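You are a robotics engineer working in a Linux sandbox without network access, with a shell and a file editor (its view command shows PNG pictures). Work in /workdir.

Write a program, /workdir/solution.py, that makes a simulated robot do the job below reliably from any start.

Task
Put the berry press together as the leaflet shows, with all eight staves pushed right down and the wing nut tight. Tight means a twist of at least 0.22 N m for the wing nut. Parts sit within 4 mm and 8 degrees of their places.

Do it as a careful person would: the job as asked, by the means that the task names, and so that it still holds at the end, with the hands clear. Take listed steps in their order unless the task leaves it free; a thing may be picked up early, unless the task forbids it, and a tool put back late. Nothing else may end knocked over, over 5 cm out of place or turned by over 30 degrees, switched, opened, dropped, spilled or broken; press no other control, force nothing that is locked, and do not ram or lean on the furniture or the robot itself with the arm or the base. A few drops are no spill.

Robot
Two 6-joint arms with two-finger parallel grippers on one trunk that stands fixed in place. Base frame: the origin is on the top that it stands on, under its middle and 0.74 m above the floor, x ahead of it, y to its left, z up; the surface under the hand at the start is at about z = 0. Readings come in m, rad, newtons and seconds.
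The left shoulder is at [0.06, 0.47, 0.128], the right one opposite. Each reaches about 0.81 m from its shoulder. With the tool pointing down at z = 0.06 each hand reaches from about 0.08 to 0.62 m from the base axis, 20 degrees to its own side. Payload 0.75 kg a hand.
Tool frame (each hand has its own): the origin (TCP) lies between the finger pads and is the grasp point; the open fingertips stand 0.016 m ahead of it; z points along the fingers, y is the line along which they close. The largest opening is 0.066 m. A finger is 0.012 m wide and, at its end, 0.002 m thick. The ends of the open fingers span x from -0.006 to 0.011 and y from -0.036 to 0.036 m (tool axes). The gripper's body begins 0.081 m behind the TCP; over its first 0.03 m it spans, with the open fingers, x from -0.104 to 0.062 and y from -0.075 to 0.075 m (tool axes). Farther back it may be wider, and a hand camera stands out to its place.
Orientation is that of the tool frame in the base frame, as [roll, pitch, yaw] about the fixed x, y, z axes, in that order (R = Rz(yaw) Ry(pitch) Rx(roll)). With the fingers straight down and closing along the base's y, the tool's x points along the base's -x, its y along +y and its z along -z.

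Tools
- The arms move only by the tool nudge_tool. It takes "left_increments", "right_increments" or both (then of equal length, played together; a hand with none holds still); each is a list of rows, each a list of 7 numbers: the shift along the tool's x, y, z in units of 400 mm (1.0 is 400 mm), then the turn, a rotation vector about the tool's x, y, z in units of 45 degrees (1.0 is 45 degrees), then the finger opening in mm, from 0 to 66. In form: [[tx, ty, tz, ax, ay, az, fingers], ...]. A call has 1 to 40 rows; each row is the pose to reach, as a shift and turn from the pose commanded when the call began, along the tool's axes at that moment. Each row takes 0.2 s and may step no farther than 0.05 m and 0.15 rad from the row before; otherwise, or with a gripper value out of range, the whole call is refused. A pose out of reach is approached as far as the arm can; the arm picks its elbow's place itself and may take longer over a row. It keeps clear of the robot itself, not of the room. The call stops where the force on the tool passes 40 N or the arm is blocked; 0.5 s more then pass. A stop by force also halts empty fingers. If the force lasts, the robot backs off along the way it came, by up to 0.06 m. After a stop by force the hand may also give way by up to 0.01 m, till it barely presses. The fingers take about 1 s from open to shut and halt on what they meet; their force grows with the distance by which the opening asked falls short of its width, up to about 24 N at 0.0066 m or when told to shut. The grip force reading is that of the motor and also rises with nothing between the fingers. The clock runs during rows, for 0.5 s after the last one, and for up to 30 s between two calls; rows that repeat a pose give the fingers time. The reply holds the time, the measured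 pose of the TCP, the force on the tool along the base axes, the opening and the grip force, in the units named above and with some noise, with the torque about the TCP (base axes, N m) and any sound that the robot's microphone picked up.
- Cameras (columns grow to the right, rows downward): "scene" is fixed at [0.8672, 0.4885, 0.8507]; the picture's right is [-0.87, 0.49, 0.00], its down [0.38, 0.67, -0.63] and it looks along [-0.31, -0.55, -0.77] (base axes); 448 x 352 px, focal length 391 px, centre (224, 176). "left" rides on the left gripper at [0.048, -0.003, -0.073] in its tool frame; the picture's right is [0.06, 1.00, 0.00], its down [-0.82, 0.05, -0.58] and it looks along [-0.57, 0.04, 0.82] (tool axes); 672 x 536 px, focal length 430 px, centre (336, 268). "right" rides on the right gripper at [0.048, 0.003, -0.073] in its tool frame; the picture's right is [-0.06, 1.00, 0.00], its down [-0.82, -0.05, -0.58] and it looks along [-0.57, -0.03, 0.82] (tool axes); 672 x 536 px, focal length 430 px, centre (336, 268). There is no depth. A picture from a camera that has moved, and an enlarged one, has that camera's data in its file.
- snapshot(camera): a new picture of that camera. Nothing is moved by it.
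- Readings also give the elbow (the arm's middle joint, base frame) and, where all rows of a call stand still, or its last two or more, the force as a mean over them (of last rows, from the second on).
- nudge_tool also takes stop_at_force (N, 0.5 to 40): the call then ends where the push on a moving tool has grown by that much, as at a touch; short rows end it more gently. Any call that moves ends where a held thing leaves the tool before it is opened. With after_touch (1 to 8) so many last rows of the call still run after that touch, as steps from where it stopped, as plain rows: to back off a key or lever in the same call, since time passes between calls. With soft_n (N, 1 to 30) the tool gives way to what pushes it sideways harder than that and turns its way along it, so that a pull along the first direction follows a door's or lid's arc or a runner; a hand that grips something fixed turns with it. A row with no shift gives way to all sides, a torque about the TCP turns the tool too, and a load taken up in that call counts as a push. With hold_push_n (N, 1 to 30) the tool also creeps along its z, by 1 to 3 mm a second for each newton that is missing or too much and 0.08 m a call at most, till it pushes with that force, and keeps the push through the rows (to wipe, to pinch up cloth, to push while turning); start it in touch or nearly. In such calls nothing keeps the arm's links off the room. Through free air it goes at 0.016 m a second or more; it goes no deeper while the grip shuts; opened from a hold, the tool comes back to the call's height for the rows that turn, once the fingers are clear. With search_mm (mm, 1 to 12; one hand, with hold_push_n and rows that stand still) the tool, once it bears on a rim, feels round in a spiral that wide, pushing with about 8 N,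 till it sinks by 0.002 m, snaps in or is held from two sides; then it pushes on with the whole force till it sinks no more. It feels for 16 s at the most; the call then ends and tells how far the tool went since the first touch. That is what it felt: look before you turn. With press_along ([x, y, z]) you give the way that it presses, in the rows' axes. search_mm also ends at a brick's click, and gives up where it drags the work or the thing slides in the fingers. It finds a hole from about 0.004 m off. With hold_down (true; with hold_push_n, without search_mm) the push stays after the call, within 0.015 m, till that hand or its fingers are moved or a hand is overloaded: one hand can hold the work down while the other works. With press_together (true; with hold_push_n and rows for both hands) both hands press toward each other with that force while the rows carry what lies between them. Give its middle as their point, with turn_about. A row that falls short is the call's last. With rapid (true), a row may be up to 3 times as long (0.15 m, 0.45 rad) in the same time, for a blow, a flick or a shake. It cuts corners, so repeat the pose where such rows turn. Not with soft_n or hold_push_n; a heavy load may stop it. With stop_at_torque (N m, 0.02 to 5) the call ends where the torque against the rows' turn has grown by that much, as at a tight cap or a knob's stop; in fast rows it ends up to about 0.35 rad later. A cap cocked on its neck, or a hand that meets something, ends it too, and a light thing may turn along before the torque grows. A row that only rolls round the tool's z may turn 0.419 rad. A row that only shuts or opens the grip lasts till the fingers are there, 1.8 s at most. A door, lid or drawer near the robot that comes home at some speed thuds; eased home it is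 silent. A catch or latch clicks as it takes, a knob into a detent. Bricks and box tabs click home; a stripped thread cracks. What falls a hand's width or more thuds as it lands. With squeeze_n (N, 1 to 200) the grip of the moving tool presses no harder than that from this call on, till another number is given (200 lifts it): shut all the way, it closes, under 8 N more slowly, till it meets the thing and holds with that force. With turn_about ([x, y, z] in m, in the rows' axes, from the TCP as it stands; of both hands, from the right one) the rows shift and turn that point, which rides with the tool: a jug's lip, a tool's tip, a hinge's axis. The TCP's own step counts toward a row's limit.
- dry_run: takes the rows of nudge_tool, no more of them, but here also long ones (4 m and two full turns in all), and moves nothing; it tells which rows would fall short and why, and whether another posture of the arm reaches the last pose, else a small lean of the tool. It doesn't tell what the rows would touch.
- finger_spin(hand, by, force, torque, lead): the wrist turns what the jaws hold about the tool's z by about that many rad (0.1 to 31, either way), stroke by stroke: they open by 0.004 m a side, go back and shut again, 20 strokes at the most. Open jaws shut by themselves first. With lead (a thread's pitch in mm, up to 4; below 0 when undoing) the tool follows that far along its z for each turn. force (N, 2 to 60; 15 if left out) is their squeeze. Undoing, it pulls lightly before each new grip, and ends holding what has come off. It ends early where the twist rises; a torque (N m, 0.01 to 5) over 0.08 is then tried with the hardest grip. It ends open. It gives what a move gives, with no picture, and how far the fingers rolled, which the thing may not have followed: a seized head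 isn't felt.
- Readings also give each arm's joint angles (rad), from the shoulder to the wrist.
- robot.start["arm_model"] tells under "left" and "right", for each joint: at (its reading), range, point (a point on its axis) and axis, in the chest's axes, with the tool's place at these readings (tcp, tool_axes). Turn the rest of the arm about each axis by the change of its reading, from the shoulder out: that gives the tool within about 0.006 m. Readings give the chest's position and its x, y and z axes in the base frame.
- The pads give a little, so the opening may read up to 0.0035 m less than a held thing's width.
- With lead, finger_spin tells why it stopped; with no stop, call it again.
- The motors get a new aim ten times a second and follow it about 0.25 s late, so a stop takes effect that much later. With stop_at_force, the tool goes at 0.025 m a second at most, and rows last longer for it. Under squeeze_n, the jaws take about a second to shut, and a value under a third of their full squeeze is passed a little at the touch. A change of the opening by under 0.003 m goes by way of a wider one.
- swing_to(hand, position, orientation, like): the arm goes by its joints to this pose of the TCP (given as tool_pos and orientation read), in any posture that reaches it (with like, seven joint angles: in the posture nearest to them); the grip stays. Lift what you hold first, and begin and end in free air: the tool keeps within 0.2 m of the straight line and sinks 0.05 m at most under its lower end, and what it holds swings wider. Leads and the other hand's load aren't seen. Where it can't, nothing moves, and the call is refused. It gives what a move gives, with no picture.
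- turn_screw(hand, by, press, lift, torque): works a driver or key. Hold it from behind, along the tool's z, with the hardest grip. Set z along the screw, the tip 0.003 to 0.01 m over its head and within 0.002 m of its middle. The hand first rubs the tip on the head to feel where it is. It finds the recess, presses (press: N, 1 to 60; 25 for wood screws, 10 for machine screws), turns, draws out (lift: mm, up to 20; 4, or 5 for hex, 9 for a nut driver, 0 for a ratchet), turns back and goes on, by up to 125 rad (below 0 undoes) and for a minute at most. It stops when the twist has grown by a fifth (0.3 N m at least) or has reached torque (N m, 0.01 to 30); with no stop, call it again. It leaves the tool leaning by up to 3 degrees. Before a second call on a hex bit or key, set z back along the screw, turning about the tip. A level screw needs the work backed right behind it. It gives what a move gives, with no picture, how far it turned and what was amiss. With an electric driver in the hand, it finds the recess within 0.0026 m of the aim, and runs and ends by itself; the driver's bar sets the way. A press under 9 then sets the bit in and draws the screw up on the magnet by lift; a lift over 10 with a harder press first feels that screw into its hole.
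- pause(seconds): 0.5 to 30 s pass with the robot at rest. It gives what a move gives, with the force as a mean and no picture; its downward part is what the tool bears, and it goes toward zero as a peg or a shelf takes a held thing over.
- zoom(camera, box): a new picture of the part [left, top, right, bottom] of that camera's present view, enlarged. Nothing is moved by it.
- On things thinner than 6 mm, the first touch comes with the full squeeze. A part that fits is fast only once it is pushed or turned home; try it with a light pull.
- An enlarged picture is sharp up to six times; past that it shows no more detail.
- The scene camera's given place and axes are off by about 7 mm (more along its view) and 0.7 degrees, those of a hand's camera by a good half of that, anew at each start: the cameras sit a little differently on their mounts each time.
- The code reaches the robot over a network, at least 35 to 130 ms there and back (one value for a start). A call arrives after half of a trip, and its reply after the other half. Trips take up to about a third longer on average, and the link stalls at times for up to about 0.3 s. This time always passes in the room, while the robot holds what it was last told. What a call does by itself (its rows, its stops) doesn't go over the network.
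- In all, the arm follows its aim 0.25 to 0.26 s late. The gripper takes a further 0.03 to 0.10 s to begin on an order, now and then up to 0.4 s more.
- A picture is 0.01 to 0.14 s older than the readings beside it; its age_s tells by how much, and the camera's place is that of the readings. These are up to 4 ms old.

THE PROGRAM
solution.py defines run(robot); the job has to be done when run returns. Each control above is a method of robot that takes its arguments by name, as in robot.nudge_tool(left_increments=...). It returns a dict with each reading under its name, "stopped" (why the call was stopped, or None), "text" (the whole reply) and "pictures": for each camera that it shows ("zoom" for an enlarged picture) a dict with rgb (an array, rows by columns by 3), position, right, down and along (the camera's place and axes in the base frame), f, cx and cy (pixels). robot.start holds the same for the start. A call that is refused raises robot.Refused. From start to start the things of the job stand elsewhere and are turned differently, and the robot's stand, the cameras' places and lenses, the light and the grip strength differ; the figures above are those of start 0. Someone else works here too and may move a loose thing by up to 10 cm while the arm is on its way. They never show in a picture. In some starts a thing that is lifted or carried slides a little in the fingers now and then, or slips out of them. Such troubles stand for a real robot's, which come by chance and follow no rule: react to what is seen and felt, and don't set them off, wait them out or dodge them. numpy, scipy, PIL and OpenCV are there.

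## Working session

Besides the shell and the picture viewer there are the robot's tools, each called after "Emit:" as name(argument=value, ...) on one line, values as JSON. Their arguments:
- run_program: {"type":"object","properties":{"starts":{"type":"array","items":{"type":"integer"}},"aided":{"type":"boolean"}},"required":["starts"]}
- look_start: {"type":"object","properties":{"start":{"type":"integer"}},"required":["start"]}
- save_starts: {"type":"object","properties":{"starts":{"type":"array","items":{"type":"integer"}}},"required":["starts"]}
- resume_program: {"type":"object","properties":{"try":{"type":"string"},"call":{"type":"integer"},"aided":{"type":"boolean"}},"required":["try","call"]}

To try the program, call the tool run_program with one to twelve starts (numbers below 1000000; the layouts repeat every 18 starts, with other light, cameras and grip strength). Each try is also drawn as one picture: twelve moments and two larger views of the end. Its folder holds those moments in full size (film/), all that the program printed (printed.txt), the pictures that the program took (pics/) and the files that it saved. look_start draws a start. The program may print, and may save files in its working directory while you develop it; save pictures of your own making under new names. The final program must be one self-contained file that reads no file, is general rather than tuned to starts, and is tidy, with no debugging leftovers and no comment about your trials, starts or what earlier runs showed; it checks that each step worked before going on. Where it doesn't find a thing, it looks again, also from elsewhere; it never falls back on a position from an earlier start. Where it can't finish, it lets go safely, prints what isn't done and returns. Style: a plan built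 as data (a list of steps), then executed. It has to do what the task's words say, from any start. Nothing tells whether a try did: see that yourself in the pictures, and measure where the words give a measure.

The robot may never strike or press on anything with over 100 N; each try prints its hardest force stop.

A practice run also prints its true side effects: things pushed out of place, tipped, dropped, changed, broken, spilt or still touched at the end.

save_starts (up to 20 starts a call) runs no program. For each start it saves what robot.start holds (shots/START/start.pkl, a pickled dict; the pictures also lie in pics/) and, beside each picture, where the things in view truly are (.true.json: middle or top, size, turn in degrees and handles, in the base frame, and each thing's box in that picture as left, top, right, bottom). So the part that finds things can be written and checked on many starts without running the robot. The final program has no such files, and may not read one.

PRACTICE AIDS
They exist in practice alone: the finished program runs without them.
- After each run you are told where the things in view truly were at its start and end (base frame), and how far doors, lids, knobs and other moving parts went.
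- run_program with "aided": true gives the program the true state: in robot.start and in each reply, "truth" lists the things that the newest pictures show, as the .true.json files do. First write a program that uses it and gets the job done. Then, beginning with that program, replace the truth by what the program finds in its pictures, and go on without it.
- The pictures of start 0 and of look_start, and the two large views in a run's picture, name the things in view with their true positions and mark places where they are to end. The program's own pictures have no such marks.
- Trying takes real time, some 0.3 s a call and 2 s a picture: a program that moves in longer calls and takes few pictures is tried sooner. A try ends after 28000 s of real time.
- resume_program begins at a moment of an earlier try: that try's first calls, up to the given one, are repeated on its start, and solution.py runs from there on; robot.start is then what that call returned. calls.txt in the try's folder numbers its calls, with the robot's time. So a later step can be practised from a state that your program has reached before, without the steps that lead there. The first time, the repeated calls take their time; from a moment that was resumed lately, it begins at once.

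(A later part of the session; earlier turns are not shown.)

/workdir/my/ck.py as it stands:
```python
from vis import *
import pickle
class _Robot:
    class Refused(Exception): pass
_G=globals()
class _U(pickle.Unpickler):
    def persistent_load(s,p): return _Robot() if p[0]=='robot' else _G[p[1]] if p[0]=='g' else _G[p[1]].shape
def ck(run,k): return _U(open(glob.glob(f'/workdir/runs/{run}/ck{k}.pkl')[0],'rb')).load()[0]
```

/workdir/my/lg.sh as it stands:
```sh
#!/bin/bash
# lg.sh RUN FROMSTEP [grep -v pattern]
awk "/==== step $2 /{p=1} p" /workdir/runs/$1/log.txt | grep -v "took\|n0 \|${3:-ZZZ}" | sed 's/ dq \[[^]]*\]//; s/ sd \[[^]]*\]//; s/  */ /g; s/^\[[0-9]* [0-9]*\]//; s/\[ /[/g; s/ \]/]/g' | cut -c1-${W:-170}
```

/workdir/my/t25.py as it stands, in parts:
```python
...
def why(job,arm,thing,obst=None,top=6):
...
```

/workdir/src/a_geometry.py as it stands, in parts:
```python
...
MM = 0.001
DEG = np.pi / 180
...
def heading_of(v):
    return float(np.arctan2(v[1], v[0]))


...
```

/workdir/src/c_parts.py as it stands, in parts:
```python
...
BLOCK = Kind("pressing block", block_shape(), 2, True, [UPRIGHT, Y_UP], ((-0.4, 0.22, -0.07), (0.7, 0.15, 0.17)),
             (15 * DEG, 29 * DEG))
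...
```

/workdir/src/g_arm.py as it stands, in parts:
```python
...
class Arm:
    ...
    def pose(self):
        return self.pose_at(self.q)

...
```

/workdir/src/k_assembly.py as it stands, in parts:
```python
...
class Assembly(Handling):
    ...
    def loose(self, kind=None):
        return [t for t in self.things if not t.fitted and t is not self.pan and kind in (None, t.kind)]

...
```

```bash
cd /workdir; cat src/i_*.py src/l_*.py
```

```text
# ---------------------------------------------------------------- ways to take hold of things

STAND_OFF = 55 * MM
STEEPEST = 61 * DEG
TIP_HEIGHT = 1.8 * MM


@dataclass
class Pinch:
    centre: np.ndarray        # where the pads meet the thing, in its frame
    across: np.ndarray        # the line along which they close
    width: float
    depth: float              # how far the fingertips go past the centre
    give: float               # how much higher they may stay, to keep off the table
    skews: tuple = (0,)       # turns against its faces that the squeeze will put right
    cost: float = 0.0
    pad: float = PAD_MIDDLE

    def directions(self):
        """The ways in which the fingers may point."""
        first = EY if abs(self.across[2]) > 0.5 else EZ
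        return np.outer(np.cos(PITCHES), first) + np.outer(np.sin(PITCHES), cross(self.across, first))


def pinch(centre, across, width, depth, give, **more):
    return Pinch(np.array(centre, float) * MM, np.asarray(across, float), width * MM, depth * MM, give * MM, **more)


RADII = np.c_[circle(1), np.zeros(24)]
PITCHES = (np.array([0, 7.5, 15, 22.5, 30, 34, 38, 45, 52, 56, 60, 67.5, 75, 82.5]) + np.c_[0:360:90].astype(float)).ravel() * DEG
SKEWS = tuple(np.array([0, 14, -14, 28, -28]) * DEG)
PINCHES = {
    CAGE: [spot for u in RADII[::3] if abs(u[0]) < 0.9
           for spot in (pinch(50.5 * u + 25 * EZ, u, 18.3, 3.5, 0), pinch(56 * u + 24.25 * EZ, EZ, 11.5, 4, 0))],
    STAVE: [pinch(z * EZ, across, width, 4, 4, skews=SKEWS[:3]) for z in (-20, 20) for across, width in ((EY, 28), (EX, 11))],
    TUBE: [pinch(z * EZ, u, 26, 5, 2) for z in (-21, 21) for u in RADII[:12]],
    PLATE: [pinch(10 * EZ, u, 32, 7, 2) for u in RADII[:12]],
    BLOCK: [pinch(x * EX, EY, 30, 5, 6, skews=SKEWS, cost=abs(x) / 30) for x in (0, -16, 16, -27, 27)]
    + [pinch((x, y, 0), EZ, 16, 4, 0, skews=SKEWS, cost=0.3) for x in (-16, 16) for y in (-7, 7)],
    COLLAR: [pinch((0, 0, 0), u, 34, 5, 5) for u in RADII[:12]] + [pinch(12 * u, EZ, 10, 4, 0, cost=1) for u in RADII[::2]],
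    NUT: [pinch((0, 0, 1), u, 26, 7, 3, cost=abs(u[0]), pad=2 * MM) for u in RADII[4:9]],
}
STAVE_ENDS = {end: pinch(end * 33 * EZ, EX, 11, 7, 0) for end in (-1, 1)}
NUT_WINGS = [pinch((x, 0, 9), EY, 6.5, 5, 0) for x in (-21, 21)]
NUT_BODY = pinch((0, 0, 3.5), EY, 26, 4.5, 0, pad=2 * MM)
SPINDLE = pinch(104 * EZ, EY, 11.8, 10, 0)
TOPPLES = {CAGE: 45 * DEG, BLOCK: 45 * DEG, COLLAR: 45 * DEG, STAVE: 45 * DEG, PLATE: 25 * DEG, TUBE: 8 * DEG, NUT: 10 * DEG}


@dataclass
class Grasp:
    pinch: Pinch
    tool: np.ndarray          # the tool's pose in the thing's frame as the fingers shut
    held: np.ndarray          # the same once they have squared it
    opening: float
    cost: float = 0.0


def tool_at(spot, z, y):
    """The tool's pose in a thing's frame for a pinch, pointing along z and closing along y."""
    x = cross(y, z)
    return pose(spot.centre + z * (spot.depth - FINGER_TIP) - x * spot.pad, np.c_[x, y, z])


def slant(kind, held):
    """How far a tool that holds a thing like this leans when the thing is the right way up."""
    return float(np.arccos(np.clip(abs(held[2, 2]) if kind.flips else -held[2, 2], -1, 1)))


def release_pose(kind, held):
    """How to turn a thing held like this before letting go: level, or so that it falls level; None if there is no way."""
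    for way in kind.rests:
        rest = min((way @ like for like in kind.likes(24 if way[2, 2] < 0.5 else 1)), key=lambda R: R[2] @ held[:, 2])
        z = (rest @ held)[:3, 2]
        tip = np.clip(angle_between(z, -EZ) - 45 * DEG, 0, TOPPLES.get(kind, 0))
        if angle_between(z, -EZ) - tip < 53 * DEG:
            return turn(unit(cross(z, -EZ)), tip) @ rest
    return None


def reachable_grasps(arm, thing):
    """Grasps from above that the arm can reach, the most natural first."""
    T, found = thing.pose, []
    up = T[2, :3]
    for spot in PINCHES[thing.kind]:
        if abs(spot.across @ up) > 0.6 or spot.centre @ up < -6 * MM:
            continue
        normal = unit(up - (up @ spot.across) * spot.across)
        for z, skewed, sign in itertools.product(spot.directions(), spot.skews, (1, -1)):
            if -z @ up < np.cos(STEEPEST):
                continue
            held = tool_at(spot, z, sign * spot.across)
            tool = pose(spot.centre, rot(normal * skewed)) @ pose(-spot.centre) @ held
            q = arm.joints_for(T @ tool, 0.03)
            if q is not None:
                lean = angle_between(z, -up) + (slant(thing.kind, held) if thing.kind is not STAVE else 0)
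                cost = (spot.cost + lean + 2.5 * abs(skewed) + 1.5 * abs(spot.across @ up) + 0.03 * norm(q - arm.q)
                        + 3 * max(0, ELBOW_BEND + 0.5 - q[2]) + 0.3 * abs(q[3]) + 2 * max(0, abs(q[5]) - 2.7))
                opening = spot.width / np.cos(skewed) + 14 * MM * abs(np.tan(skewed)) + 18 * MM
                found.append(Grasp(spot, tool, held, opening, cost))
    return sorted(found, key=lambda grasp: grasp.cost)


def free_grasp(arm, thing, grasp, obstacles, room):
    """The grasp, raised off the table as far as it must be, or None if the hand has no room for it."""
    T, lift, lack = thing.pose @ grasp.tool, 0.0, 1.0
    while lack > 0.2 * MM:
        lack = max(0, TIP_HEIGHT - obstacles.height(hand_bodies(T, grasp.opening) + hand_bodies(T, grasp.pinch.width)))
        T, lift = moved(T, lack * EZ), lift + lack
        if lift > grasp.pinch.give:
            return None
    own = apply(thing.pose, thing.shape.skin)
    for back in (0, 0.4 * STAND_OFF, STAND_OFF):
        q = arm.joints_for(T @ shift(z=-back))
        if q is None or obstacles.gap(arm.bodies(q, grasp.opening)) < room + 0.1 * back:
            return None
        if min(shape.distance(at, own) for shape, at in arm.bodies(q, grasp.opening)[:3]) < 2 * MM:
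            return None
    rise = thing.pose[2, :3] * lift
    return Grasp(grasp.pinch, moved(grasp.tool, rise), moved(grasp.held, rise), grasp.opening, grasp.cost)


def free_grasps(arm, thing, obstacles, suits, most=120):
    """Suitable grasps with ample room round the hand, then those with little; of many, a sample is tried."""
    grasps = list(filter(suits, reachable_grasps(arm, thing)))
    grasps = grasps[:most // 2] + grasps[most // 2::max(1, 2 * len(grasps) // most - 1)]
    for room, narrower, higher in np.array([[7, 0, 0], [2.5, 7, 0], [1.5, 10, 2]]) * MM:
        for grasp in filter(suits, grasps):
            spot = replace(grasp.pinch, give=grasp.pinch.give + higher)
            free = free_grasp(arm, thing, replace(grasp, pinch=spot, opening=grasp.opening - narrower), obstacles, room)
            if free:
                yield free


def stretch(arm, kind, T):
    """About how far an arm has to reach out for the handiest pinch on a thing at T."""
    outward = unit((T[:3, 3] - arm.shoulder) * [1, 1, 0])

    def reach(spot):
        swing = max(0, np.arcsin(min(1, abs(T[:3, :3] @ spot.across @ outward))) - max(spot.skews) / 2)
        return (apply(T, spot.centre) - arm.shoulder) @ outward + HAND * (1 - np.cos(swing))

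    return min((reach(spot) for spot in PINCHES[kind] if abs(spot.across @ T[2, :3]) < 0.6), default=1.0)


def pushes(kind, T):
    """Strokes [(fingertip's path, thing's poses, slant)] that slide a thing at T along from its side."""
    skin = apply(T, kind.shape.skin) - T[:3, 3]
    sides = ConvexHull(skin[skin[:, 2] < skin[:, 2].min() + 12 * MM, :2]).equations
    for ray, slanted in itertools.product(circle(1, 36), np.array([0, 20, -20]) * DEG):
        side = min(sides, key=lambda side: side[:2] @ ray / side[2])
        lever, outward = np.r_[-ray * side[2] / (side[:2] @ ray), 0], np.r_[side[:2], 0]
        force = rot(slanted * EZ) @ -outward
        spin = cross(lever, force) / (0.55 * kind.shape.radius) ** 2
        pace = 4 * MM / norm(force + cross(spin, lever))
        step = pose(T[:3, 3] + pace * force, rot(pace * spin)) @ pose(-T[:3, 3])
        motions = [np.linalg.matrix_power(step, k) for k in range(15)]
        path = [T[:3, 3] + lever + 9 * MM * outward] + [apply(M, T[:3, 3] + lever) for M in motions]
        for count in (8, 11, 15):
            yield path[:count + 1], [M @ T for M in motions[:count]], slanted


def ways_to_take(kind, held, width):
    """Pinches [(pinch, tool's pose in the thing's frame)] for taking a thing out of a hand that holds it like this."""
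    if kind is STAVE:
        end = -int(np.sign(apply(held, FINGER_TIP * EZ)[2]))
        ways = [(STAVE_ENDS[end], -end * EZ)]
    else:
        ways = [(spot, z) for spot in (NUT_WINGS if kind is NUT else PINCHES[kind]) for z in spot.directions()
                if 65 * DEG < angle_between(z, held[:3, 2]) < 112 * DEG]

    def sweep(T, shut):
        return hand_bodies(T, shut) + hand_bodies(T, shut + 18 * MM) + hand_bodies(T @ shift(z=-20 * MM), shut + 18 * MM)

    giver, found = Obstacles(sweep(held, width), None), []
    for (spot, z), sign in itertools.product(ways, (1, -1)):
        taken = tool_at(spot, z, sign * spot.across)
        if kind is STAVE or release_pose(kind, taken) is not None:
            gap = giver.gap(sweep(taken, spot.width))
            if gap > 4 * MM:
                found.append((0.2 * spot.cost + 0.2 * slant(kind, taken) - 100 * min(gap, 14 * MM), spot, taken))
    return [way[1:] for way in sorted(found, key=lambda way: way[0])]


def best_goal(arm, held, opening, goals, rises, fits):
    """Of the poses [(cost, pose)] for a held thing, the easiest that fits and is in reach at each rise above it."""
    options = []
    for cost, goal in goals:
        joints = []
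        for rise in rises:
            joints.append(arm.joints_for(moved(goal @ held, rise * EZ), 0.06))
            if joints[-1] is None or abs(joints[-1][5] - joints[0][5]) > 1:
                break
        else:
            q = joints[0]
            options.append((cost + 0.05 * norm(q - arm.q) + 0.5 * abs(q[3]) + 2 * max(0, abs(q[5]) - 2.6)
                            + 2 * max(0, ELBOW_BEND + 0.6 - min(j[2] for j in joints)), goal, q))
    options.sort(key=lambda option: option[0])
    return next(((cost, goal) for cost, goal, q in options[:120] if fits(goal, arm.bodies(q, opening))), None)


# ---------------------------------------------------------------- the plan

@dataclass
class Step:
    name: str
    do: Callable
    worked: Callable
    arguments: tuple = ()


def make_plan():
    nut = on_spindle(NUT, PAN_FLOOR + 126 * MM)
    seats = [("the cage", Seat(CAGE, PAN, shift(z=PAN_FLOOR + 30 * MM), 10 * MM))]
    seats += [(f"stave {number + 1}", in_slot(number)) for number in range(8)]
    seats += [("the drain tube", on_spindle(TUBE, PAN_FLOOR)),
              ("the pressing plate", on_spindle(PLATE, PAN_FLOOR + 50 * MM)),
              ("the lower block", on_spindle(BLOCK, PAN_FLOOR + 84 * MM)),
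              ("the upper block", on_spindle(BLOCK, PAN_FLOOR + 100 * MM, np.pi / 2)),
              ("the thrust collar", on_spindle(COLLAR, PAN_FLOOR + 116 * MM)),
              ("the wing nut", nut)]
    return [Step("find the parts", Assembly.survey, lambda job: all(thing.found for thing in job.things)),
            Step("bring the pan within reach", Assembly.bring_pan, Assembly.pan_is_near),
            *[Step(f"fit {name}", Assembly.fit_part, Assembly.is_seated, (seat,)) for name, seat in seats],
            Step("tighten the wing nut", Assembly.screw_down, Assembly.is_tight, (nut,)),
            Step("take the hands away", Assembly.stand_back, Assembly.hands_are_clear)]


def carry_out(job, step, tries=8):
    for _ in range(tries):
        try:
            step.do(job, *step.arguments)
            if step.worked(job, *step.arguments):
                return True
            print(f"{step.name}: not right yet")
        except (Trouble, ValueError) as trouble:
            print(f"{step.name}: {trouble}")
            job.recover()
    return False


def run(robot):
    job, plan = Assembly(robot), make_plan()
    for number, step in enumerate(plan):
        if not carry_out(job, step):
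            carry_out(job, plan[-1], 2)
            print("Not done:", "; ".join(left.name for left in plan[number:-1]) or step.name)
            return
    print("The press is together and the wing nut is tight.")
```

```bash
cd /workdir; cat src/j_*.py; cat my/t25.py; cat my/tail.py
```

```text
# ---------------------------------------------------------------- moving things about

HOVER = 25 * MM
LIFTS = sorted(itertools.product((0, 0.05, 0.1, 0.17, 0.27), repeat=2), key=sum)


class Handling(World):
    """Carrying, picking, putting down and searching, with either arm."""

    def clearance(self, arm, q, obstacles, opening=None):
        bodies = arm.bodies(q, max(arm.width, arm.opening) if opening is None else opening)
        if arm.held:
            bodies.append((arm.held.shape, bodies[2][1] @ arm.held.local))
        return min(obstacles.gap(bodies), obstacles.height(bodies))

    def route(self, arm, goal):
        """Goals that lead the arm to other joint angles, over whatever is in between; None if there is no way."""
        obstacles = self.obstacles(arm, arm.held)
        ends = [(self.clearance(arm, q, obstacles), arm.pose_at(q)) for q in (arm.q, goal)]

        def is_free(q, growth, ample):
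            away = [step_between(T, arm.pose_at(q)) for _, T in ends]
            need = min(gap - 2.5 * MM + growth * (norm(s[:3]) + 0.1 * norm(s[3:])) for (gap, _), s in zip(ends, away))
            return self.clearance(arm, q, obstacles) >= min(need, ample)

        for room, (first, last) in itertools.product(((0.08, 22 * MM), (0.01, 10 * MM)), LIFTS):
            corners = [arm.q, arm.raised(arm.q, first), arm.raised(goal, last), goal]
            legs = [(a, b) for a, b in itertools.pairwise(corners) if norm(a - b) > 1e-6]
            if all(is_free(q, *room) for a, b in legs for q in arm.sweep(a, b, 0.02)):
                return [q for a, b in legs for q in arm.sweep(a, b, 0.03 if arm.held else 0.042)]
        return None

    def other(self, arm):
        return self.arms[arm is self.arms[0]]

    def travel(self, arm, T, direction=-EZ, insist=True):
        """Takes the tool to T by a free way, arriving along a direction; the other hand, if empty, may have to give way."""
        if not arm.in_step:
            arm.regain_step()
        arrival = arm.run_up(T, direction)
        way = self.route(arm, arrival[0])
        if way is None and insist and not self.other(arm).held:
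            self.rest(self.other(arm), insist=False)
            way = self.route(arm, arrival[0])
        if way is None:
            raise Trouble(f"the {arm.name} arm finds no free way")
        arm.follow(way + arrival[1:])

    def rest(self, arm, insist=True):
        """Folds the arm away at its own side of the table."""
        T = pose(arm.shoulder + [0.25, 0.03 * arm.side, 0.15], DOWN)
        if norm(arm.position - T[:3, 3]) > 0.04:
            self.travel(arm, T, insist=insist)

    def make_way(self, arm):
        self.rest(self.other(arm))

    def withdraw(self, arm, *offsets):
        """Moves the tool off in a straight line, by the first of the offsets that is within reach."""
        for offset in offsets:
            if arm.joints_for(moved(arm.pose_at(arm.goal), offset)) is not None:
                goals = arm.onward(offset, 12 * MM)
                arm.follow(goals + goals[-1:], free=False)
                return
        arm.follow(arm.sweep(arm.goal, arm.raised(arm.goal, 0.05), 0.015), free=False)

    # ---- looking for things

    def survey_poses(self, arm, place):
        """Poses from which the hand's camera looks down at a place, the steepest first."""
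        heading = heading_of(place - arm.shoulder)
        for distance, pitch in itertools.product((0.3, 0.38), np.arange(-15, 36, 10) * DEG):
            axes = turn(EZ, heading) @ turn(EY, -pitch) @ pose(axes=DOWN)
            sight = arm.mount[:3, 3] + distance * np.array([-np.sin(17 * DEG), 0, np.cos(17 * DEG)])
            T = pose(place - axes[:3, :3] @ sight, axes)
            q = arm.joints_for(T, 0.1)
            if q is not None and self.clearance(arm, q, self.obstacles(arm, arm.held)) > 25 * MM:
                yield T

    def inspect(self, arm, place, without=(), landmarks=3):
        """Brings the hand's camera over a place and takes a picture; None if it cannot get there."""
        T = next(self.survey_poses(arm, place), None)
        if T is None:
            return None
        self.travel(arm, T)
        return self.look(arm, without, landmarks)

    def nearest_arm(self, place):
        return min(self.arms, key=lambda arm: norm(arm.shoulder - place) + 9 * bool(arm.held))

    def search(self, things):
        """Looks for things that are not found, farther and farther afield and from more sides."""
        def missing():
            return [thing for thing in things if not thing.found]

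        for thing in missing():
            if thing.seen:
                self.discover(self.zoom(thing.position, 0.3), self.scene, self.cells(thing.position, 0.11), [thing])
        if missing():
            for arm in self.arms:
                self.rest(arm)
            self.discover(self.mosaic(self.cells()), self.scene, self.cells(), missing())
        grid = apply(self.board.pose, [[x, y, 0] for y in (0.27, -0.33, -0.02) for x in (-0.1, 0.08)])
        kin = [t.position for t in self.things if t.found and t.parent is None and any(t.kind is m.kind for m in missing())]
        likely = [t.position for t in missing() if t.seen] + ([np.mean(kin, 0)] if kin else [])
        offsets = np.array([[0, 0, 0], [0.04, 0.08, 0], [-0.04, -0.08, 0]])
        near = [(0, place + offset) for offset in offsets for place in likely]
        afield = [(leniency, place + offset) for leniency, offset in zip((0, 0, 0.1), offsets) for place in grid]
        for leniency, place in near + afield + [(0.1, place) for place in likely]:
            if not missing():
                return
            arm = self.nearest_arm(place)
            self.make_way(arm)
            view = self.inspect(arm, place * [1, 1, 0])
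            if view:
                self.discover(view, arm.camera, self.cells(place, 0.2), missing(), leniency)
        if missing():
            raise Trouble(f"the {missing()[0].kind.name} is not to be found")

    def sight(self, arm, thing, shifted=2 * MM):
        """Learns with the hand's camera just where a loose thing is; False if it is not where it was."""
        view = self.look(arm, [thing])
        thing.loosen(spread_of(np.array([shifted, shifted, 0.5 * MM]), np.array([1, 1, 3]) * DEG))
        if self.see(view, arm.camera, thing, 0.5):
            self.ground(thing)
            return True
        thing.found = False
        self.discover(view, arm.camera, self.cells(thing.position, 0.11), [thing])
        return False

    def take_stock(self):
        """Looks whether the loose things still lie where they did, and finds anew those that plainly do not."""
        things = [t for t in self.things if t.found and t.parent is None and t.kind is not PAN]
        view = self.mosaic([t.position for t in things]) if things else None
        for thing in things:
            match = self.match(view, self.scene, thing, [thing.body], self.bodies([thing]), spread_of(1.5 * MM, 2 * DEG))
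            if match.count > 50 and match.score < 0.3:
                thing.found = False
                self.discover(self.zoom(thing.position, 0.3), self.scene, self.cells(thing.position, 0.11), [thing])

    # ---- holding things

    def shut_on(self, arm, thing, spot):
        """Shuts the fingers on a thing, which comes to lie square and midway between them."""
        T, opening = thing.pose, arm.opening
        arm.set_opening(0)
        if not -4.5 * MM < arm.width - spot.width < 2.5 * MM:
            width = arm.width
            arm.set_opening(opening)
            self.withdraw(arm, -STAND_OFF * arm.pose[:3, 2])
            thing.loosen(spread_of(np.array([4, 4, 1]) * MM, np.array([2, 2, 8]) * DEG))
            raise Trouble(f"the fingers missed the {thing.kind.name}, shutting to {width / MM:.0f} mm")
        tool, centre, across = arm.pose, apply(T, spot.centre), T[:3, :3] @ spot.across
        y = tool[:3, 1]
        squared = pose(centre - y * (y @ (centre - tool[:3, 3])), aligning(across * np.sign(across @ y), y)) @ pose(-centre)
        thing.put(squared @ T, spread_of(np.array([1.5, 0.6, 1.5]) * MM, np.array([1.5, 3, 1.5]) * DEG, tool), arm)
        arm.held, arm.hold = thing, spot

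    def see_held(self, view, arm, swing=2 * DEG):
        """Learns how the held thing lies in the fingers, where it may have slid or swung; False if it is not made out."""
        thing = arm.held
        about = carry(apply(thing.pose, arm.hold.centre), thing.position)

        def slip(size, angle):
            return size ** 2 * about @ spread_of(np.array([1, 0.2, 1]) * MM, np.array([0.2, 1, 0.2]) * angle, arm.pose) @ about.T

        thing.loosen(slip(0.2, swing))
        return self.see(view, arm.camera, thing, 0.3 if thing.kind is NUT else 0.42, (slip(1.5, swing), slip(6, 2 * DEG)))

    def let_go(self, arm, wider, parent=None):
        thing, arm.held = arm.held, None
        thing.attach(parent)
        arm.set_opening(arm.hold.width + wider)

    def close_in(self, arm, T):
        """Moves the open fingers in along their length, to T."""
        near, back, trim = T @ shift(z=-0.45 * STAND_OFF), T @ shift(z=-6 * MM), arm.trim.copy()
        arm.follow(arm.line(arm.pose_at(arm.goal), near, 12 * MM) + arm.line(near, T, 6 * MM) + [arm.must_reach(T)])
        if (T[:3, 3] - arm.position) @ T[:3, 2] > 7.5 * MM:
            arm.trim = trim
            self.withdraw(arm, -STAND_OFF * T[:3, 2])
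            raise Trouble(f"the {arm.name} fingers met something on their way in")
        if norm(arm.position - T[:3, 3]) > 2 * MM:
            arm.follow(arm.line(T, back) + arm.line(back, T, 2.5 * MM))

    def pick(self, arm, thing, grasp):
        arm.opening = grasp.opening
        planned = thing.pose @ grasp.tool
        self.travel(arm, planned @ shift(z=-STAND_OFF), planned[:3, 2])
        if not self.sight(arm, thing):
            raise Trouble(f"the {thing.kind.name} is not where it was")
        grasp = free_grasp(arm, thing, replace(grasp, pinch=replace(grasp.pinch, give=4 * MM)), self.obstacles(arm, thing), -1 * MM)
        if grasp is None or norm(step_between(thing.pose @ grasp.tool @ shift(z=-STAND_OFF), arm.pose)[:3]) > 25 * MM:
            raise Trouble(f"the {thing.kind.name} lies otherwise than it seemed")
        self.close_in(arm, thing.pose @ grasp.tool)
        self.shut_on(arm, thing, grasp.pinch)
        self.withdraw(arm, 45 * MM * EZ, 30 * MM * (EZ - arm.pose[:3, 2]))

    def put_down(self, arm, goal):
        """Sets the held thing on the table with the pose goal, which may be tilted so that it falls flat."""
        thing = arm.held
        self.travel(arm, moved(goal @ inv(thing.local), HOVER * EZ))
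        self.see_held(self.look(arm), arm)
        T = goal @ inv(thing.local)
        obstacles, opening = self.obstacles(arm, thing), arm.hold.width + 14 * MM
        T = moved(T, -EZ * min(obstacles.height([(thing.shape, moved(goal, 0.03 * EZ))]) - 0.029,
                               obstacles.height(hand_bodies(moved(T, 0.03 * EZ), opening)) - 0.03))
        arm.follow(arm.line(arm.pose_at(arm.goal), T, 6 * MM) + [arm.must_reach(T)], free=False)
        self.let_go(arm, 14 * MM)
        thing.left_at.append(thing.position)
        self.withdraw(arm, -STAND_OFF * T[:3, 2], STAND_OFF * EZ)
        flat = self.fallen_flat(thing.kind, thing.pose)
        doubt = 2 * MM + norm(rotvec(inv(flat) @ thing.pose)) * thing.shape.radius / 3
        thing.put(flat, spread_of(np.array([doubt, doubt, 0.5 * MM]), np.array([1, 1, 5]) * DEG))
        self.sight(arm, thing)

    def fallen_flat(self, kind, T):
        """Where a thing that is let go at T comes to lie, tipping over its lowest edge."""
        up = max((sign * T[:3, :3] @ kind.rests[0][2, :3] for sign in (1, -1)), key=lambda v: v[2])
        fall, corners = aligning(up if up[2] > 0.5 else unit(EZ - up[2] * up), EZ), apply(T, kind.shape.corners)
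        foot = corners[corners[:, 2] < corners[:, 2].min() + 2 * MM].mean(0)
        place, flat = foot + fall @ (T[:3, 3] - foot), fall @ T[:3, :3]
        return pose([*place[:2], self.level(place) + kind.height(flat)], flat)
from ck import *
from collections import Counter
def why(job,arm,thing,obst=None,top=6):
    O=[(t.kind.name.split()[-1],Obstacles([t.body],job.board.pose)) for t in job.things if t is not thing and t.found and (obst is None or t in obst)]+[('leaflet',Obstacles([(LEAFLET,job.leaflet)],job.board.pose))]
    G=reachable_grasps(arm,thing); rows=[]; N=['f','f','palm','upper','fore']
    for g in G:
        T=thing.pose@g.tool; op=g.opening-10*MM; ob=O[-1][1]
        lift=max(0,TIP_HEIGHT-ob.height(hand_bodies(T,op)+hand_bodies(T,g.pinch.width))); T=moved(T,min(lift,g.pinch.give+2*MM)*EZ)
        worst=(g.pinch.give+2*MM-lift,'lift '+N[int(np.argmin([ob.height([b]) for b in hand_bodies(T,op)]))])
        if worst[0]<-.008: continue
        for back in (0,STAND_OFF):
            q=arm.joints_for(T@shift(z=-back))
            if q is None: worst=min(worst,(-.001,'reach back')); continue
            B=arm.bodies(q,op)
            worst=min(worst,min((o.gap([b])-.1*back-.0015,'%s/%s %d'%(n,m,back>0)) for m,o in O for n,b in zip(N,B)))
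            if back==0: worst=min(worst,(min(s.distance(at,apply(thing.pose,thing.shape.skin)) for s,at in B[:3])-2*MM,'own'))
        rows.append((worst[0],worst[1],angle_between(T[:3,2],-EZ)/DEG,heading_of(T[:3,2])/DEG,g.pinch.centre/MM,arm.joints_for(T)))
    print(arm.name,len(G),'grasps')
    for r in sorted(rows,key=lambda r:-r[0])[:top]: print('  %.1f %s tilt %.0f head %.0f'%(r[0]/MM,*r[1:4]),r[4].round(0),None if r[5] is None else r[5].round(2))
if __name__=='__main__':
    job=ck('019_start42',14)
    t=job.loose(BLOCK)[0]; print(t.position,heading_of(t.pose[:3,0])/DEG,job.leaflet[:3,3],job.pan.position)
    for a in job.arms: why(job,a,t)
    why(job,job.builder,t,[])
    job=ck('019_start29','15x'); t=job.loose(COLLAR)[0]; print(t.position,beyond_board(job.board.pose,t.position),t.pose[2,:3])
    why(job,job.helper,t,top=10)


# ======== development harness (not part of the final program)
import copyreg, json, os, pickle, sys, time, traceback, types
np.set_printoptions(precision=2, suppress=True, linewidth=200)
_G = globals()
_S = dict(calls=0, n=0, log=None, robot=None, t=0, truth=None, step='')
def _L(*a): print('[%d %.0f]' % (_S['calls'], _S['t']), *a, file=_S['log'], flush=True)
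class _Robot:
    def __init__(s, r): s.r, s.start, s.Refused = r, r.start, r.Refused
    def __getattr__(s, name):
        def f(**k):
            r = getattr(s.r, name)(**k); _S['calls'] += 1; _S['t'] = r.get('t', _S['t'])
            if r.get('truth') and r.get('pictures'): _S['truth'] = r['truth']
            opts = {a: b for a, b in k.items() if 'increments' not in a and name != 'swing_to'}
            if r.get('stopped') or (opts and name not in ('zoom', 'snapshot')): _L(name, opts, '|', r.get('stopped'), '|', [l for l in r['text'].split('\n') if not l.startswith(('left_', 'right_', 'chest', 't:'))])
            elif 'sound' in r.get('text', '') or 'heard' in r.get('text', ''): _L('SOUND', [l for l in r['text'].split('\n') if 'sound' in l or 'heard' in l])
            return r
        return f
class _P(pickle.Pickler):
    def persistent_id(s, o):
        if isinstance(o, _Robot): return ('robot',)
        if isinstance(o, (Kind, Shape)):
            for n, v in _G.items():
                if v is o: return ('g', n)
                if isinstance(v, Kind) and v.shape is o: return ('shape', n)
        if isinstance(o, type) and _G.get(o.__name__) is o: return ('g', o.__name__)
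class _U(pickle.Unpickler):
    def persistent_load(s, p): return _S['robot'] if p[0] == 'robot' else _G[p[1]] if p[0] == 'g' else _G[p[1]].shape
def _name(w, f):
    return f.kind.name.split()[-1] if isinstance(f, Thing) else 'board' if f is w.board else f.name if isinstance(f, Arm) else 'cam'
_match = World.match
def _shape_name(s):
    for n, v in _G.items():
        if v is s or (isinstance(v, Kind) and v.shape is s): return n
    return 'F%d' % (1 if s is FINGERS[1] else -1)
def _mat(w, view, camera, frame, bodies, others, *a, **k):
    m = _match(w, view, camera, frame, bodies, others, *a, **k); _S['n'] += 1
    if not hasattr(view, 'id'):
        view.id = _S['n']; cv2.imwrite('view%d.jpg' % view.id, np.ascontiguousarray(view.rgb[..., ::-1]), [1, 96, cv2.IMWRITE_JPEG_SAMPLING_FACTOR, cv2.IMWRITE_JPEG_SAMPLING_FACTOR_444])
    cam = 'scene' if camera is w.scene else camera.parent.name; m.n = _S['n']
    near = [b for b in others if b[0] is LEAFLET or norm(b[1][:3, 3] - frame.position) < 0.45]
    with open('sees.pkl', 'ab') as f: pickle.dump((m.n, view.id, view.f, view.centre, view.camera, [(_shape_name(s), T) for s, T in bodies], [(_shape_name(s), T) for s, T in near], frame.position, m.before, m.step, m.score), f)
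    _S['log'].write('[%d %.0f]   see#%d %s>%s%s %.2f n%d %s %s sd %s\n' % (_S['calls'], _S['t'], m.n, cam[0], _name(w, frame), '+%d' % (len(bodies) - 1) if len(bodies) > 1 else '', m.score, m.count, (m.step[:3] / MM).round(1), (m.step[3:] / DEG).round(1), (np.sqrt(np.diag(m.before))[:3] / MM).round(1)))
    return m
World.match = _mat
_learn = World.learn
def _lea(w, camera, frame, m):
    if m.n != _S['n']: _L('    took #%d' % m.n)
    return _learn(w, camera, frame, m)
World.learn = _lea
_follow = Arm.follow
def _fol(a, goals, *x, **k):
    r = _follow(a, goals, *x, **k)
    e = step_between(a.pose_at(goals[-1]), a.pose)
    _L('  %s %d rows at' % (a.name[0], len(goals)), (a.position / MM).round(0), 'err', (e[:3] / MM).round(1), '%.1f°' % (norm(e[3:]) / DEG), 'dq', ((a.q - goals[-1]) * 1e3).round(0), 'w%.1f' % (a.width / MM))
    return r
Arm.follow = _fol
_call = Arm.call
def _cal(a, *x, **k):
    r = _call(a, *x, **k)
    with open('wrench.txt', 'a') as f: print(a.side, int(a.in_step), *a.q, *a.command, *a.wrench, file=f)
    return r
Arm.call = _cal
def _trace(cls, names):
    for n in names:
        def wrapper(f, n):
            def g(s, *a, **k):
                _L(n, *[x.name if isinstance(x, Arm) else x.kind.name if hasattr(x, 'kind') else '' for x in a])
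                return f(s, *a, **k)
            return g
        if hasattr(cls, n): setattr(cls, n, wrapper(getattr(cls, n), n))
_trace(Assembly, 'pick put_down relay search inspect shut_on let_go line_up take_back is_seated fetch_stave hand_over recover tow grip_nut push look_aside'.split())
def _after(name, say):
    f = getattr(Assembly, name)
    def g(s, *a, **k):
        r = f(s, *a, **k); _L(*say(s, r, *a)); return r
    setattr(Assembly, name, g)
_after('misfit', lambda s, r, seat: ('SEAT', seat.kind.name, 'beside %.1f above %.1f tilt %.1f turned %.1f' % (r[0] / MM, r[1] / MM, r[2] / DEG, r[3] / DEG)))
_after('twist', lambda s, r, a, *x: ('TWIST %.2f' % a, 'q5 %.3f lag %.3f' % (s.builder.q[5], s.builder.command[5] - s.builder.q[5]), s.builder.wrench, 'z %.1f' % (s.builder.position[2] / MM)))
_after('start_thread', lambda s, r, seat: ('THREAD', r, 'rise %.1f' % (s.rise_of(seat, s.builder.held) / MM)))
_after('release_nut', lambda s, r, seat: ('NUT rise %.1f twist %.2f' % (s.rise_of(seat, seat.thing) / MM, seat.twist),))
_after('push_home', lambda s, r, seat, *x: ('PUSH', seat.kind.name, x[2], r, 'rise %.1f' % (s.rise_of(seat, s.builder.held) / MM)))
_after('peer', lambda s, r, a: ('PEERED', r))
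def run(robot):
    _S['robot'] = rb = _Robot(robot); _S['log'] = open('log.txt', 'w'); t0 = time.time()
    conf = json.load(open('/workdir/my/conf.json')); plan = make_plan(); first = 0
    if robot.start['t'] > 0.5:
        job, first, seats, _S['calls'] = _U(open(conf['resume'], 'rb')).load()
        for s, old in zip(plan, seats):
            if s.arguments: s.arguments[0].__dict__.update({k: v for k, v in old[0].__dict__.items() if k in ('thing', 'twist', 'hold')})
    else: job = Assembly(rb)
    _G['_job'] = job
    def save(k, tag=''): _P(open('ck%d%s.pkl' % (k, tag), 'wb')).dump((job, k, [s.arguments for s in plan], _S['calls']))
    _print = print
    def pr(*a, **k):
        if 'file' not in k: _L('PRINT', *a)
        _print(*a, **k)
    _G['print'] = pr
    try:
        for k in range(first, min(len(plan), conf.get('until', 99))):
            if k in conf.get('skip', []): continue
            _S['step'] = k
            if 'exec' in conf: exec(open(conf['exec']).read(), _G, dict(job=job, plan=plan, k=k))
            _L('==== step', k, plan[k].name); save(k); _S['save'] = lambda tag, k=k: (save(k, tag), _L('saved', k, tag))
            if not carry_out(job, plan[k]): print('GAVE UP at', plan[k].name); save(k, 'x'); carry_out(job, plan[-1], 2); break
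        else: _L('==== end'); save(k + 1)
    except BaseException: print(traceback.format_exc()[-900:])
    for a in job.arms: _L(a.name, 'offsets', a.errors[:6] / DEG, a.errors[6:9] / MM, a.errors[9:11] / DEG, 'mount', step_between(a.mount, a.camera.local)[:3] / MM, 'trim', a.trim.ravel() * 1e3)
    print('calls', _S['calls'], 'sim %.0f s real %.0f s cpu %.0f s' % (_S['t'], time.time() - t0, time.process_time()))
```

```bash
cd /workdir; W=170 my/lg.sh 021_start42 13 'ZZZ' | head -90; ls runs/021_start42 | grep -v view | head -40
```

```text
 ==== step 13 fit the lower block
 is_seated pressing block
 search 
 search 
 pick right pressing block 
 r 25 rows at [612. -286. 89.] err [3.3 2.1 4.1] 1.0° w48.3
 see#279 r>block 0.05 n153 [-0.4 0.6 -0.] [-0. -0. -0.8]
 PRINT fit the lower block: the pressing block is not where it was
 recover
 r 23 rows at [306. -500. 279.] err [-3.7 0.4 0.6] 0.1° w48.3
 see#280 s>block 0.87 n198 [-0.8 2.4 -1.9] [-0.2 0.2 0.3]
 see#281 s>collar 0.85 n75 [-0.6 0.6 -0.7] [-0.2 -0.2 0.2]
 see#282 s>nut 0.67 n103 [-0.3 1.1 -0.7] [-0.6 -0.8 -0.2]
 is_seated pressing block
 search 
 see#283 s>block 0.81 n180 [-0.5 0.7 -0.7] [0.2 0.1 -0.1]
 search 
 relay pressing block right
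 push pressing block
 PRINT fit the lower block: neither hand can get at the pressing block
 recover
 see#284 s>block 0.88 n222 [-0.9 1.5 -1.4] [-0.1 0.3 0.2]
 see#285 s>block 0.87 n198 [-0.8 2.4 -1.9] [-0.2 0.2 0.3]
 see#286 s>collar 0.84 n75 [-0.5 0.6 -0.6] [-0.2 -0.2 0.1]
 see#287 s>nut 0.67 n103 [-0.3 1.1 -0.7] [-0.6 -0.8 -0.2]
 is_seated pressing block
 search 
 search 
 relay pressing block right
 push pressing block
 PRINT fit the lower block: neither hand can get at the pressing block
 recover
 see#288 s>block 0.89 n222 [-0.9 1.4 -1.3] [-0.1 0.2 0.2]
 see#289 s>block 0.87 n198 [-0.7 2.4 -1.8] [-0.2 0.2 0.3]
 see#290 s>collar 0.85 n75 [-0.6 0.6 -0.7] [-0.2 -0.1 0.2]
 see#291 s>nut 0.67 n103 [-0.3 1.1 -0.7] [-0.5 -0.8 -0.2]
 is_seated pressing block
 search 
 search 
 relay pressing block right
 push pressing block
 PRINT fit the lower block: neither hand can get at the pressing block
 recover
 see#292 s>block 0.89 n222 [-0.9 1.5 -1.3] [-0.1 0.3 0.2]
 see#293 s>block 0.87 n198 [-0.7 2.4 -1.9] [-0.2 0.2 0.3]
 see#294 s>collar 0.85 n75 [-0.6 0.6 -0.7] [-0.2 -0.2 0.2]
 see#295 s>nut 0.67 n103 [-0.3 1.1 -0.7] [-0.6 -0.8 -0.2]
 is_seated pressing block
 search 
 search 
 relay pressing block right
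 push pressing block
 PRINT fit the lower block: neither hand can get at the pressing block
 recover
 see#296 s>block 0.89 n222 [-0.9 1.4 -1.3] [-0.1 0.3 0.2]
 see#297 s>block 0.87 n198 [-0.7 2.4 -1.8] [-0.2 0.2 0.3]
 see#298 s>collar 0.85 n75 [-0.6 0.6 -0.7] [-0.2 -0.1 0.2]
 see#299 s>nut 0.67 n103 [-0.3 1.1 -0.7] [-0.6 -0.8 -0.2]
 is_seated pressing block
 search 
 search 
 relay pressing block right
 push pressing block
 PRINT fit the lower block: neither hand can get at the pressing block
 recover
 see#300 s>block 0.89 n222 [-0.9 1.4 -1.3] [-0.1 0.2 0.2]
 see#301 s>block 0.87 n198 [-0.7 2.4 -1.9] [-0.2 0.2 0.3]
 see#302 s>collar 0.85 n75 [-0.6 0.6 -0.7] [-0.2 -0.1 0.2]
 see#303 s>nut 0.67 n103 [-0.3 1.1 -0.7] [-0.6 -0.8 -0.2]
 is_seated pressing block
 search 
 search 
 relay pressing block right
 push pressing block
 PRINT fit the lower block: neither hand can get at the pressing block
 recover
 see#304 s>block 0.89 n222 [-0.9 1.5 -1.3] [-0.1 0.3 0.2]
 see#305 s>block 0.87 n198 [-0.8 2.4 -1.9] [-0.2 0.2 0.3]
 see#306 s>collar 0.85 n75 [-0.5 0.6 -0.6] [-0.2 -0.2 0.2]
 see#307 s>nut 0.67 n103 [-0.3 1.1 -0.7] [-0.6 -0.8 -0.2]
 is_seated pressing block
 search 
 search 
 relay pressing block right
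 push pressing block
 PRINT fit the lower block: neither hand can get at the pressing block
 recover
 see#308 s>block 0.88 n222 [-0.9 1.5 -1.3] [-0.1 0.3 0.2]
 see#309 s>block 0.87 n198 [-0.7 2.4 -1.8] [-0.2 0.2 0.3]
 see#310 s>collar 0.85 n75 [-0.6 0.6 -0.7] [-0.2 -0.2 0.2]
calls.txt
ck0.pkl
ck1.pkl
ck10.pkl
ck11.pkl
ck12.pkl
ck13.pkl
ck13x.pkl
ck2.pkl
ck3.pkl
ck4.pkl
ck5.pkl
ck6.pkl
ck7.pkl
ck8.pkl
ck9.pkl
film
film.png
log.txt
pics
printed.txt
sees.pkl
solution.py
wrench.txt
```

```bash
cd /workdir/my; cat ck.py; cat > t31.py <<'E'
from t25 import *
job=ck('021_start42','13x')
print('pan',job.pan.position,'site',job.site,'leaflet',job.leaflet[:3,3],heading_of(job.leaflet[:3,0])/DEG,'builder',job.builder.name)
for t in job.things:
    print(t.kind.name,t.found,t.fitted,(t.position/MM).round(0),round(heading_of(t.pose[:3,0])/DEG))
for t in job.loose(BLOCK):
    for a in job.arms: why(job,a,t)
E
OMP_NUM_THREADS=1 python3 t31.py
```

```text
from vis import *
import pickle
class _Robot:
    class Refused(Exception): pass
_G=globals()
class _U(pickle.Unpickler):
    def persistent_load(s,p): return _Robot() if p[0]=='robot' else _G[p[1]] if p[0]=='g' else _G[p[1]].shape
def ck(run,k): return _U(open(glob.glob(f'/workdir/runs/{run}/ck{k}.pkl')[0],'rb')).load()[0]
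pan [ 0.4588 -0.3732  0.0143] site [ 0.4636 -0.3787  0.014 ] leaflet [ 0.2761 -0.1723  0.    ] 1.1042861462543039 builder right
pan True False [ 459. -373.   14.] -91
cage True True [ 459. -373.   74.] 89
stave True True [ 509. -373.   83.] 179
stave True True [ 423. -407.   84.] 44
stave True True [ 458. -423.   84.] 89
stave True True [ 459. -322.   84.] 90
stave True True [ 494. -408.   83.] 133
stave True True [ 424. -336.   84.] 134
stave True True [ 409. -371.   84.] -2
stave True True [ 495. -337.   84.] 44
drain tube True True [ 459. -373.   70.] -1
pressing plate True True [ 459. -373.  111.] -46
pressing block True False [ 544. -250.   22.] 42
pressing block True False [665. -30.  22.] 65
thrust collar True False [355. -15.  18.] 0
wing nut True False [619. 200.  23.] 90
left 0 grasps
right 570 grasps
  1.7 own tilt 23 head 56 [27.  0.  0.] [ 0.33  0.59  1.41  0.36  0.85 -0.75]
  1.4 upper/leaflet 1 tilt 15 head 56 [0. 0. 0.] [ 0.34  0.57  1.42  0.25  0.96 -0.66]
  0.4 own tilt 15 head 70 [0. 0. 0.] [ 0.32  0.6   1.37  0.3   1.03 -0.94]
  0.1 own tilt 23 head 70 [27.  0.  0.] [ 0.3   0.64  1.33  0.44  0.97 -1.04]
  -0.3 upper/leaflet 1 tilt 15 head 70 [16.  0.  0.] [ 0.34  0.65  1.28  0.29  1.07 -0.92]
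  -0.6 upper/leaflet 1 tilt 23 head 42 [27.  0.  0.] [ 0.37  0.57  1.46  0.25  0.77 -0.41]
left 0 grasps
right 62 grasps
  -20.8 upper/leaflet 0 tilt 60 head 65 [-27.  -0.  -0.] [ 0.43  1.03  0.87  1.2   0.65 -1.39]
  -22.0 upper/leaflet 0 tilt 56 head 65 [-27.  -0.  -0.] [ 0.43  1.05  0.8   1.03  0.69 -1.23]
  -23.5 upper/leaflet 0 tilt 60 head 65 [-16.  -0.  -0.] [ 0.44  1.08  0.78  1.14  0.67 -1.31]
  -23.6 upper/leaflet 0 tilt 52 head 65 [-27.  -0.  -0.] [ 0.44  1.07  0.71  0.86  0.75 -1.06]
  -25.7 upper/leaflet 0 tilt 56 head 65 [-16.  -0.  -0.] [ 0.45  1.1   0.7   0.97  0.71 -1.15]
  -26.4 upper/leaflet 0 tilt 60 head 51 [-27.  -0.  -0.] [ 0.49  0.94  1.06  1.27  0.35 -1.34]
```

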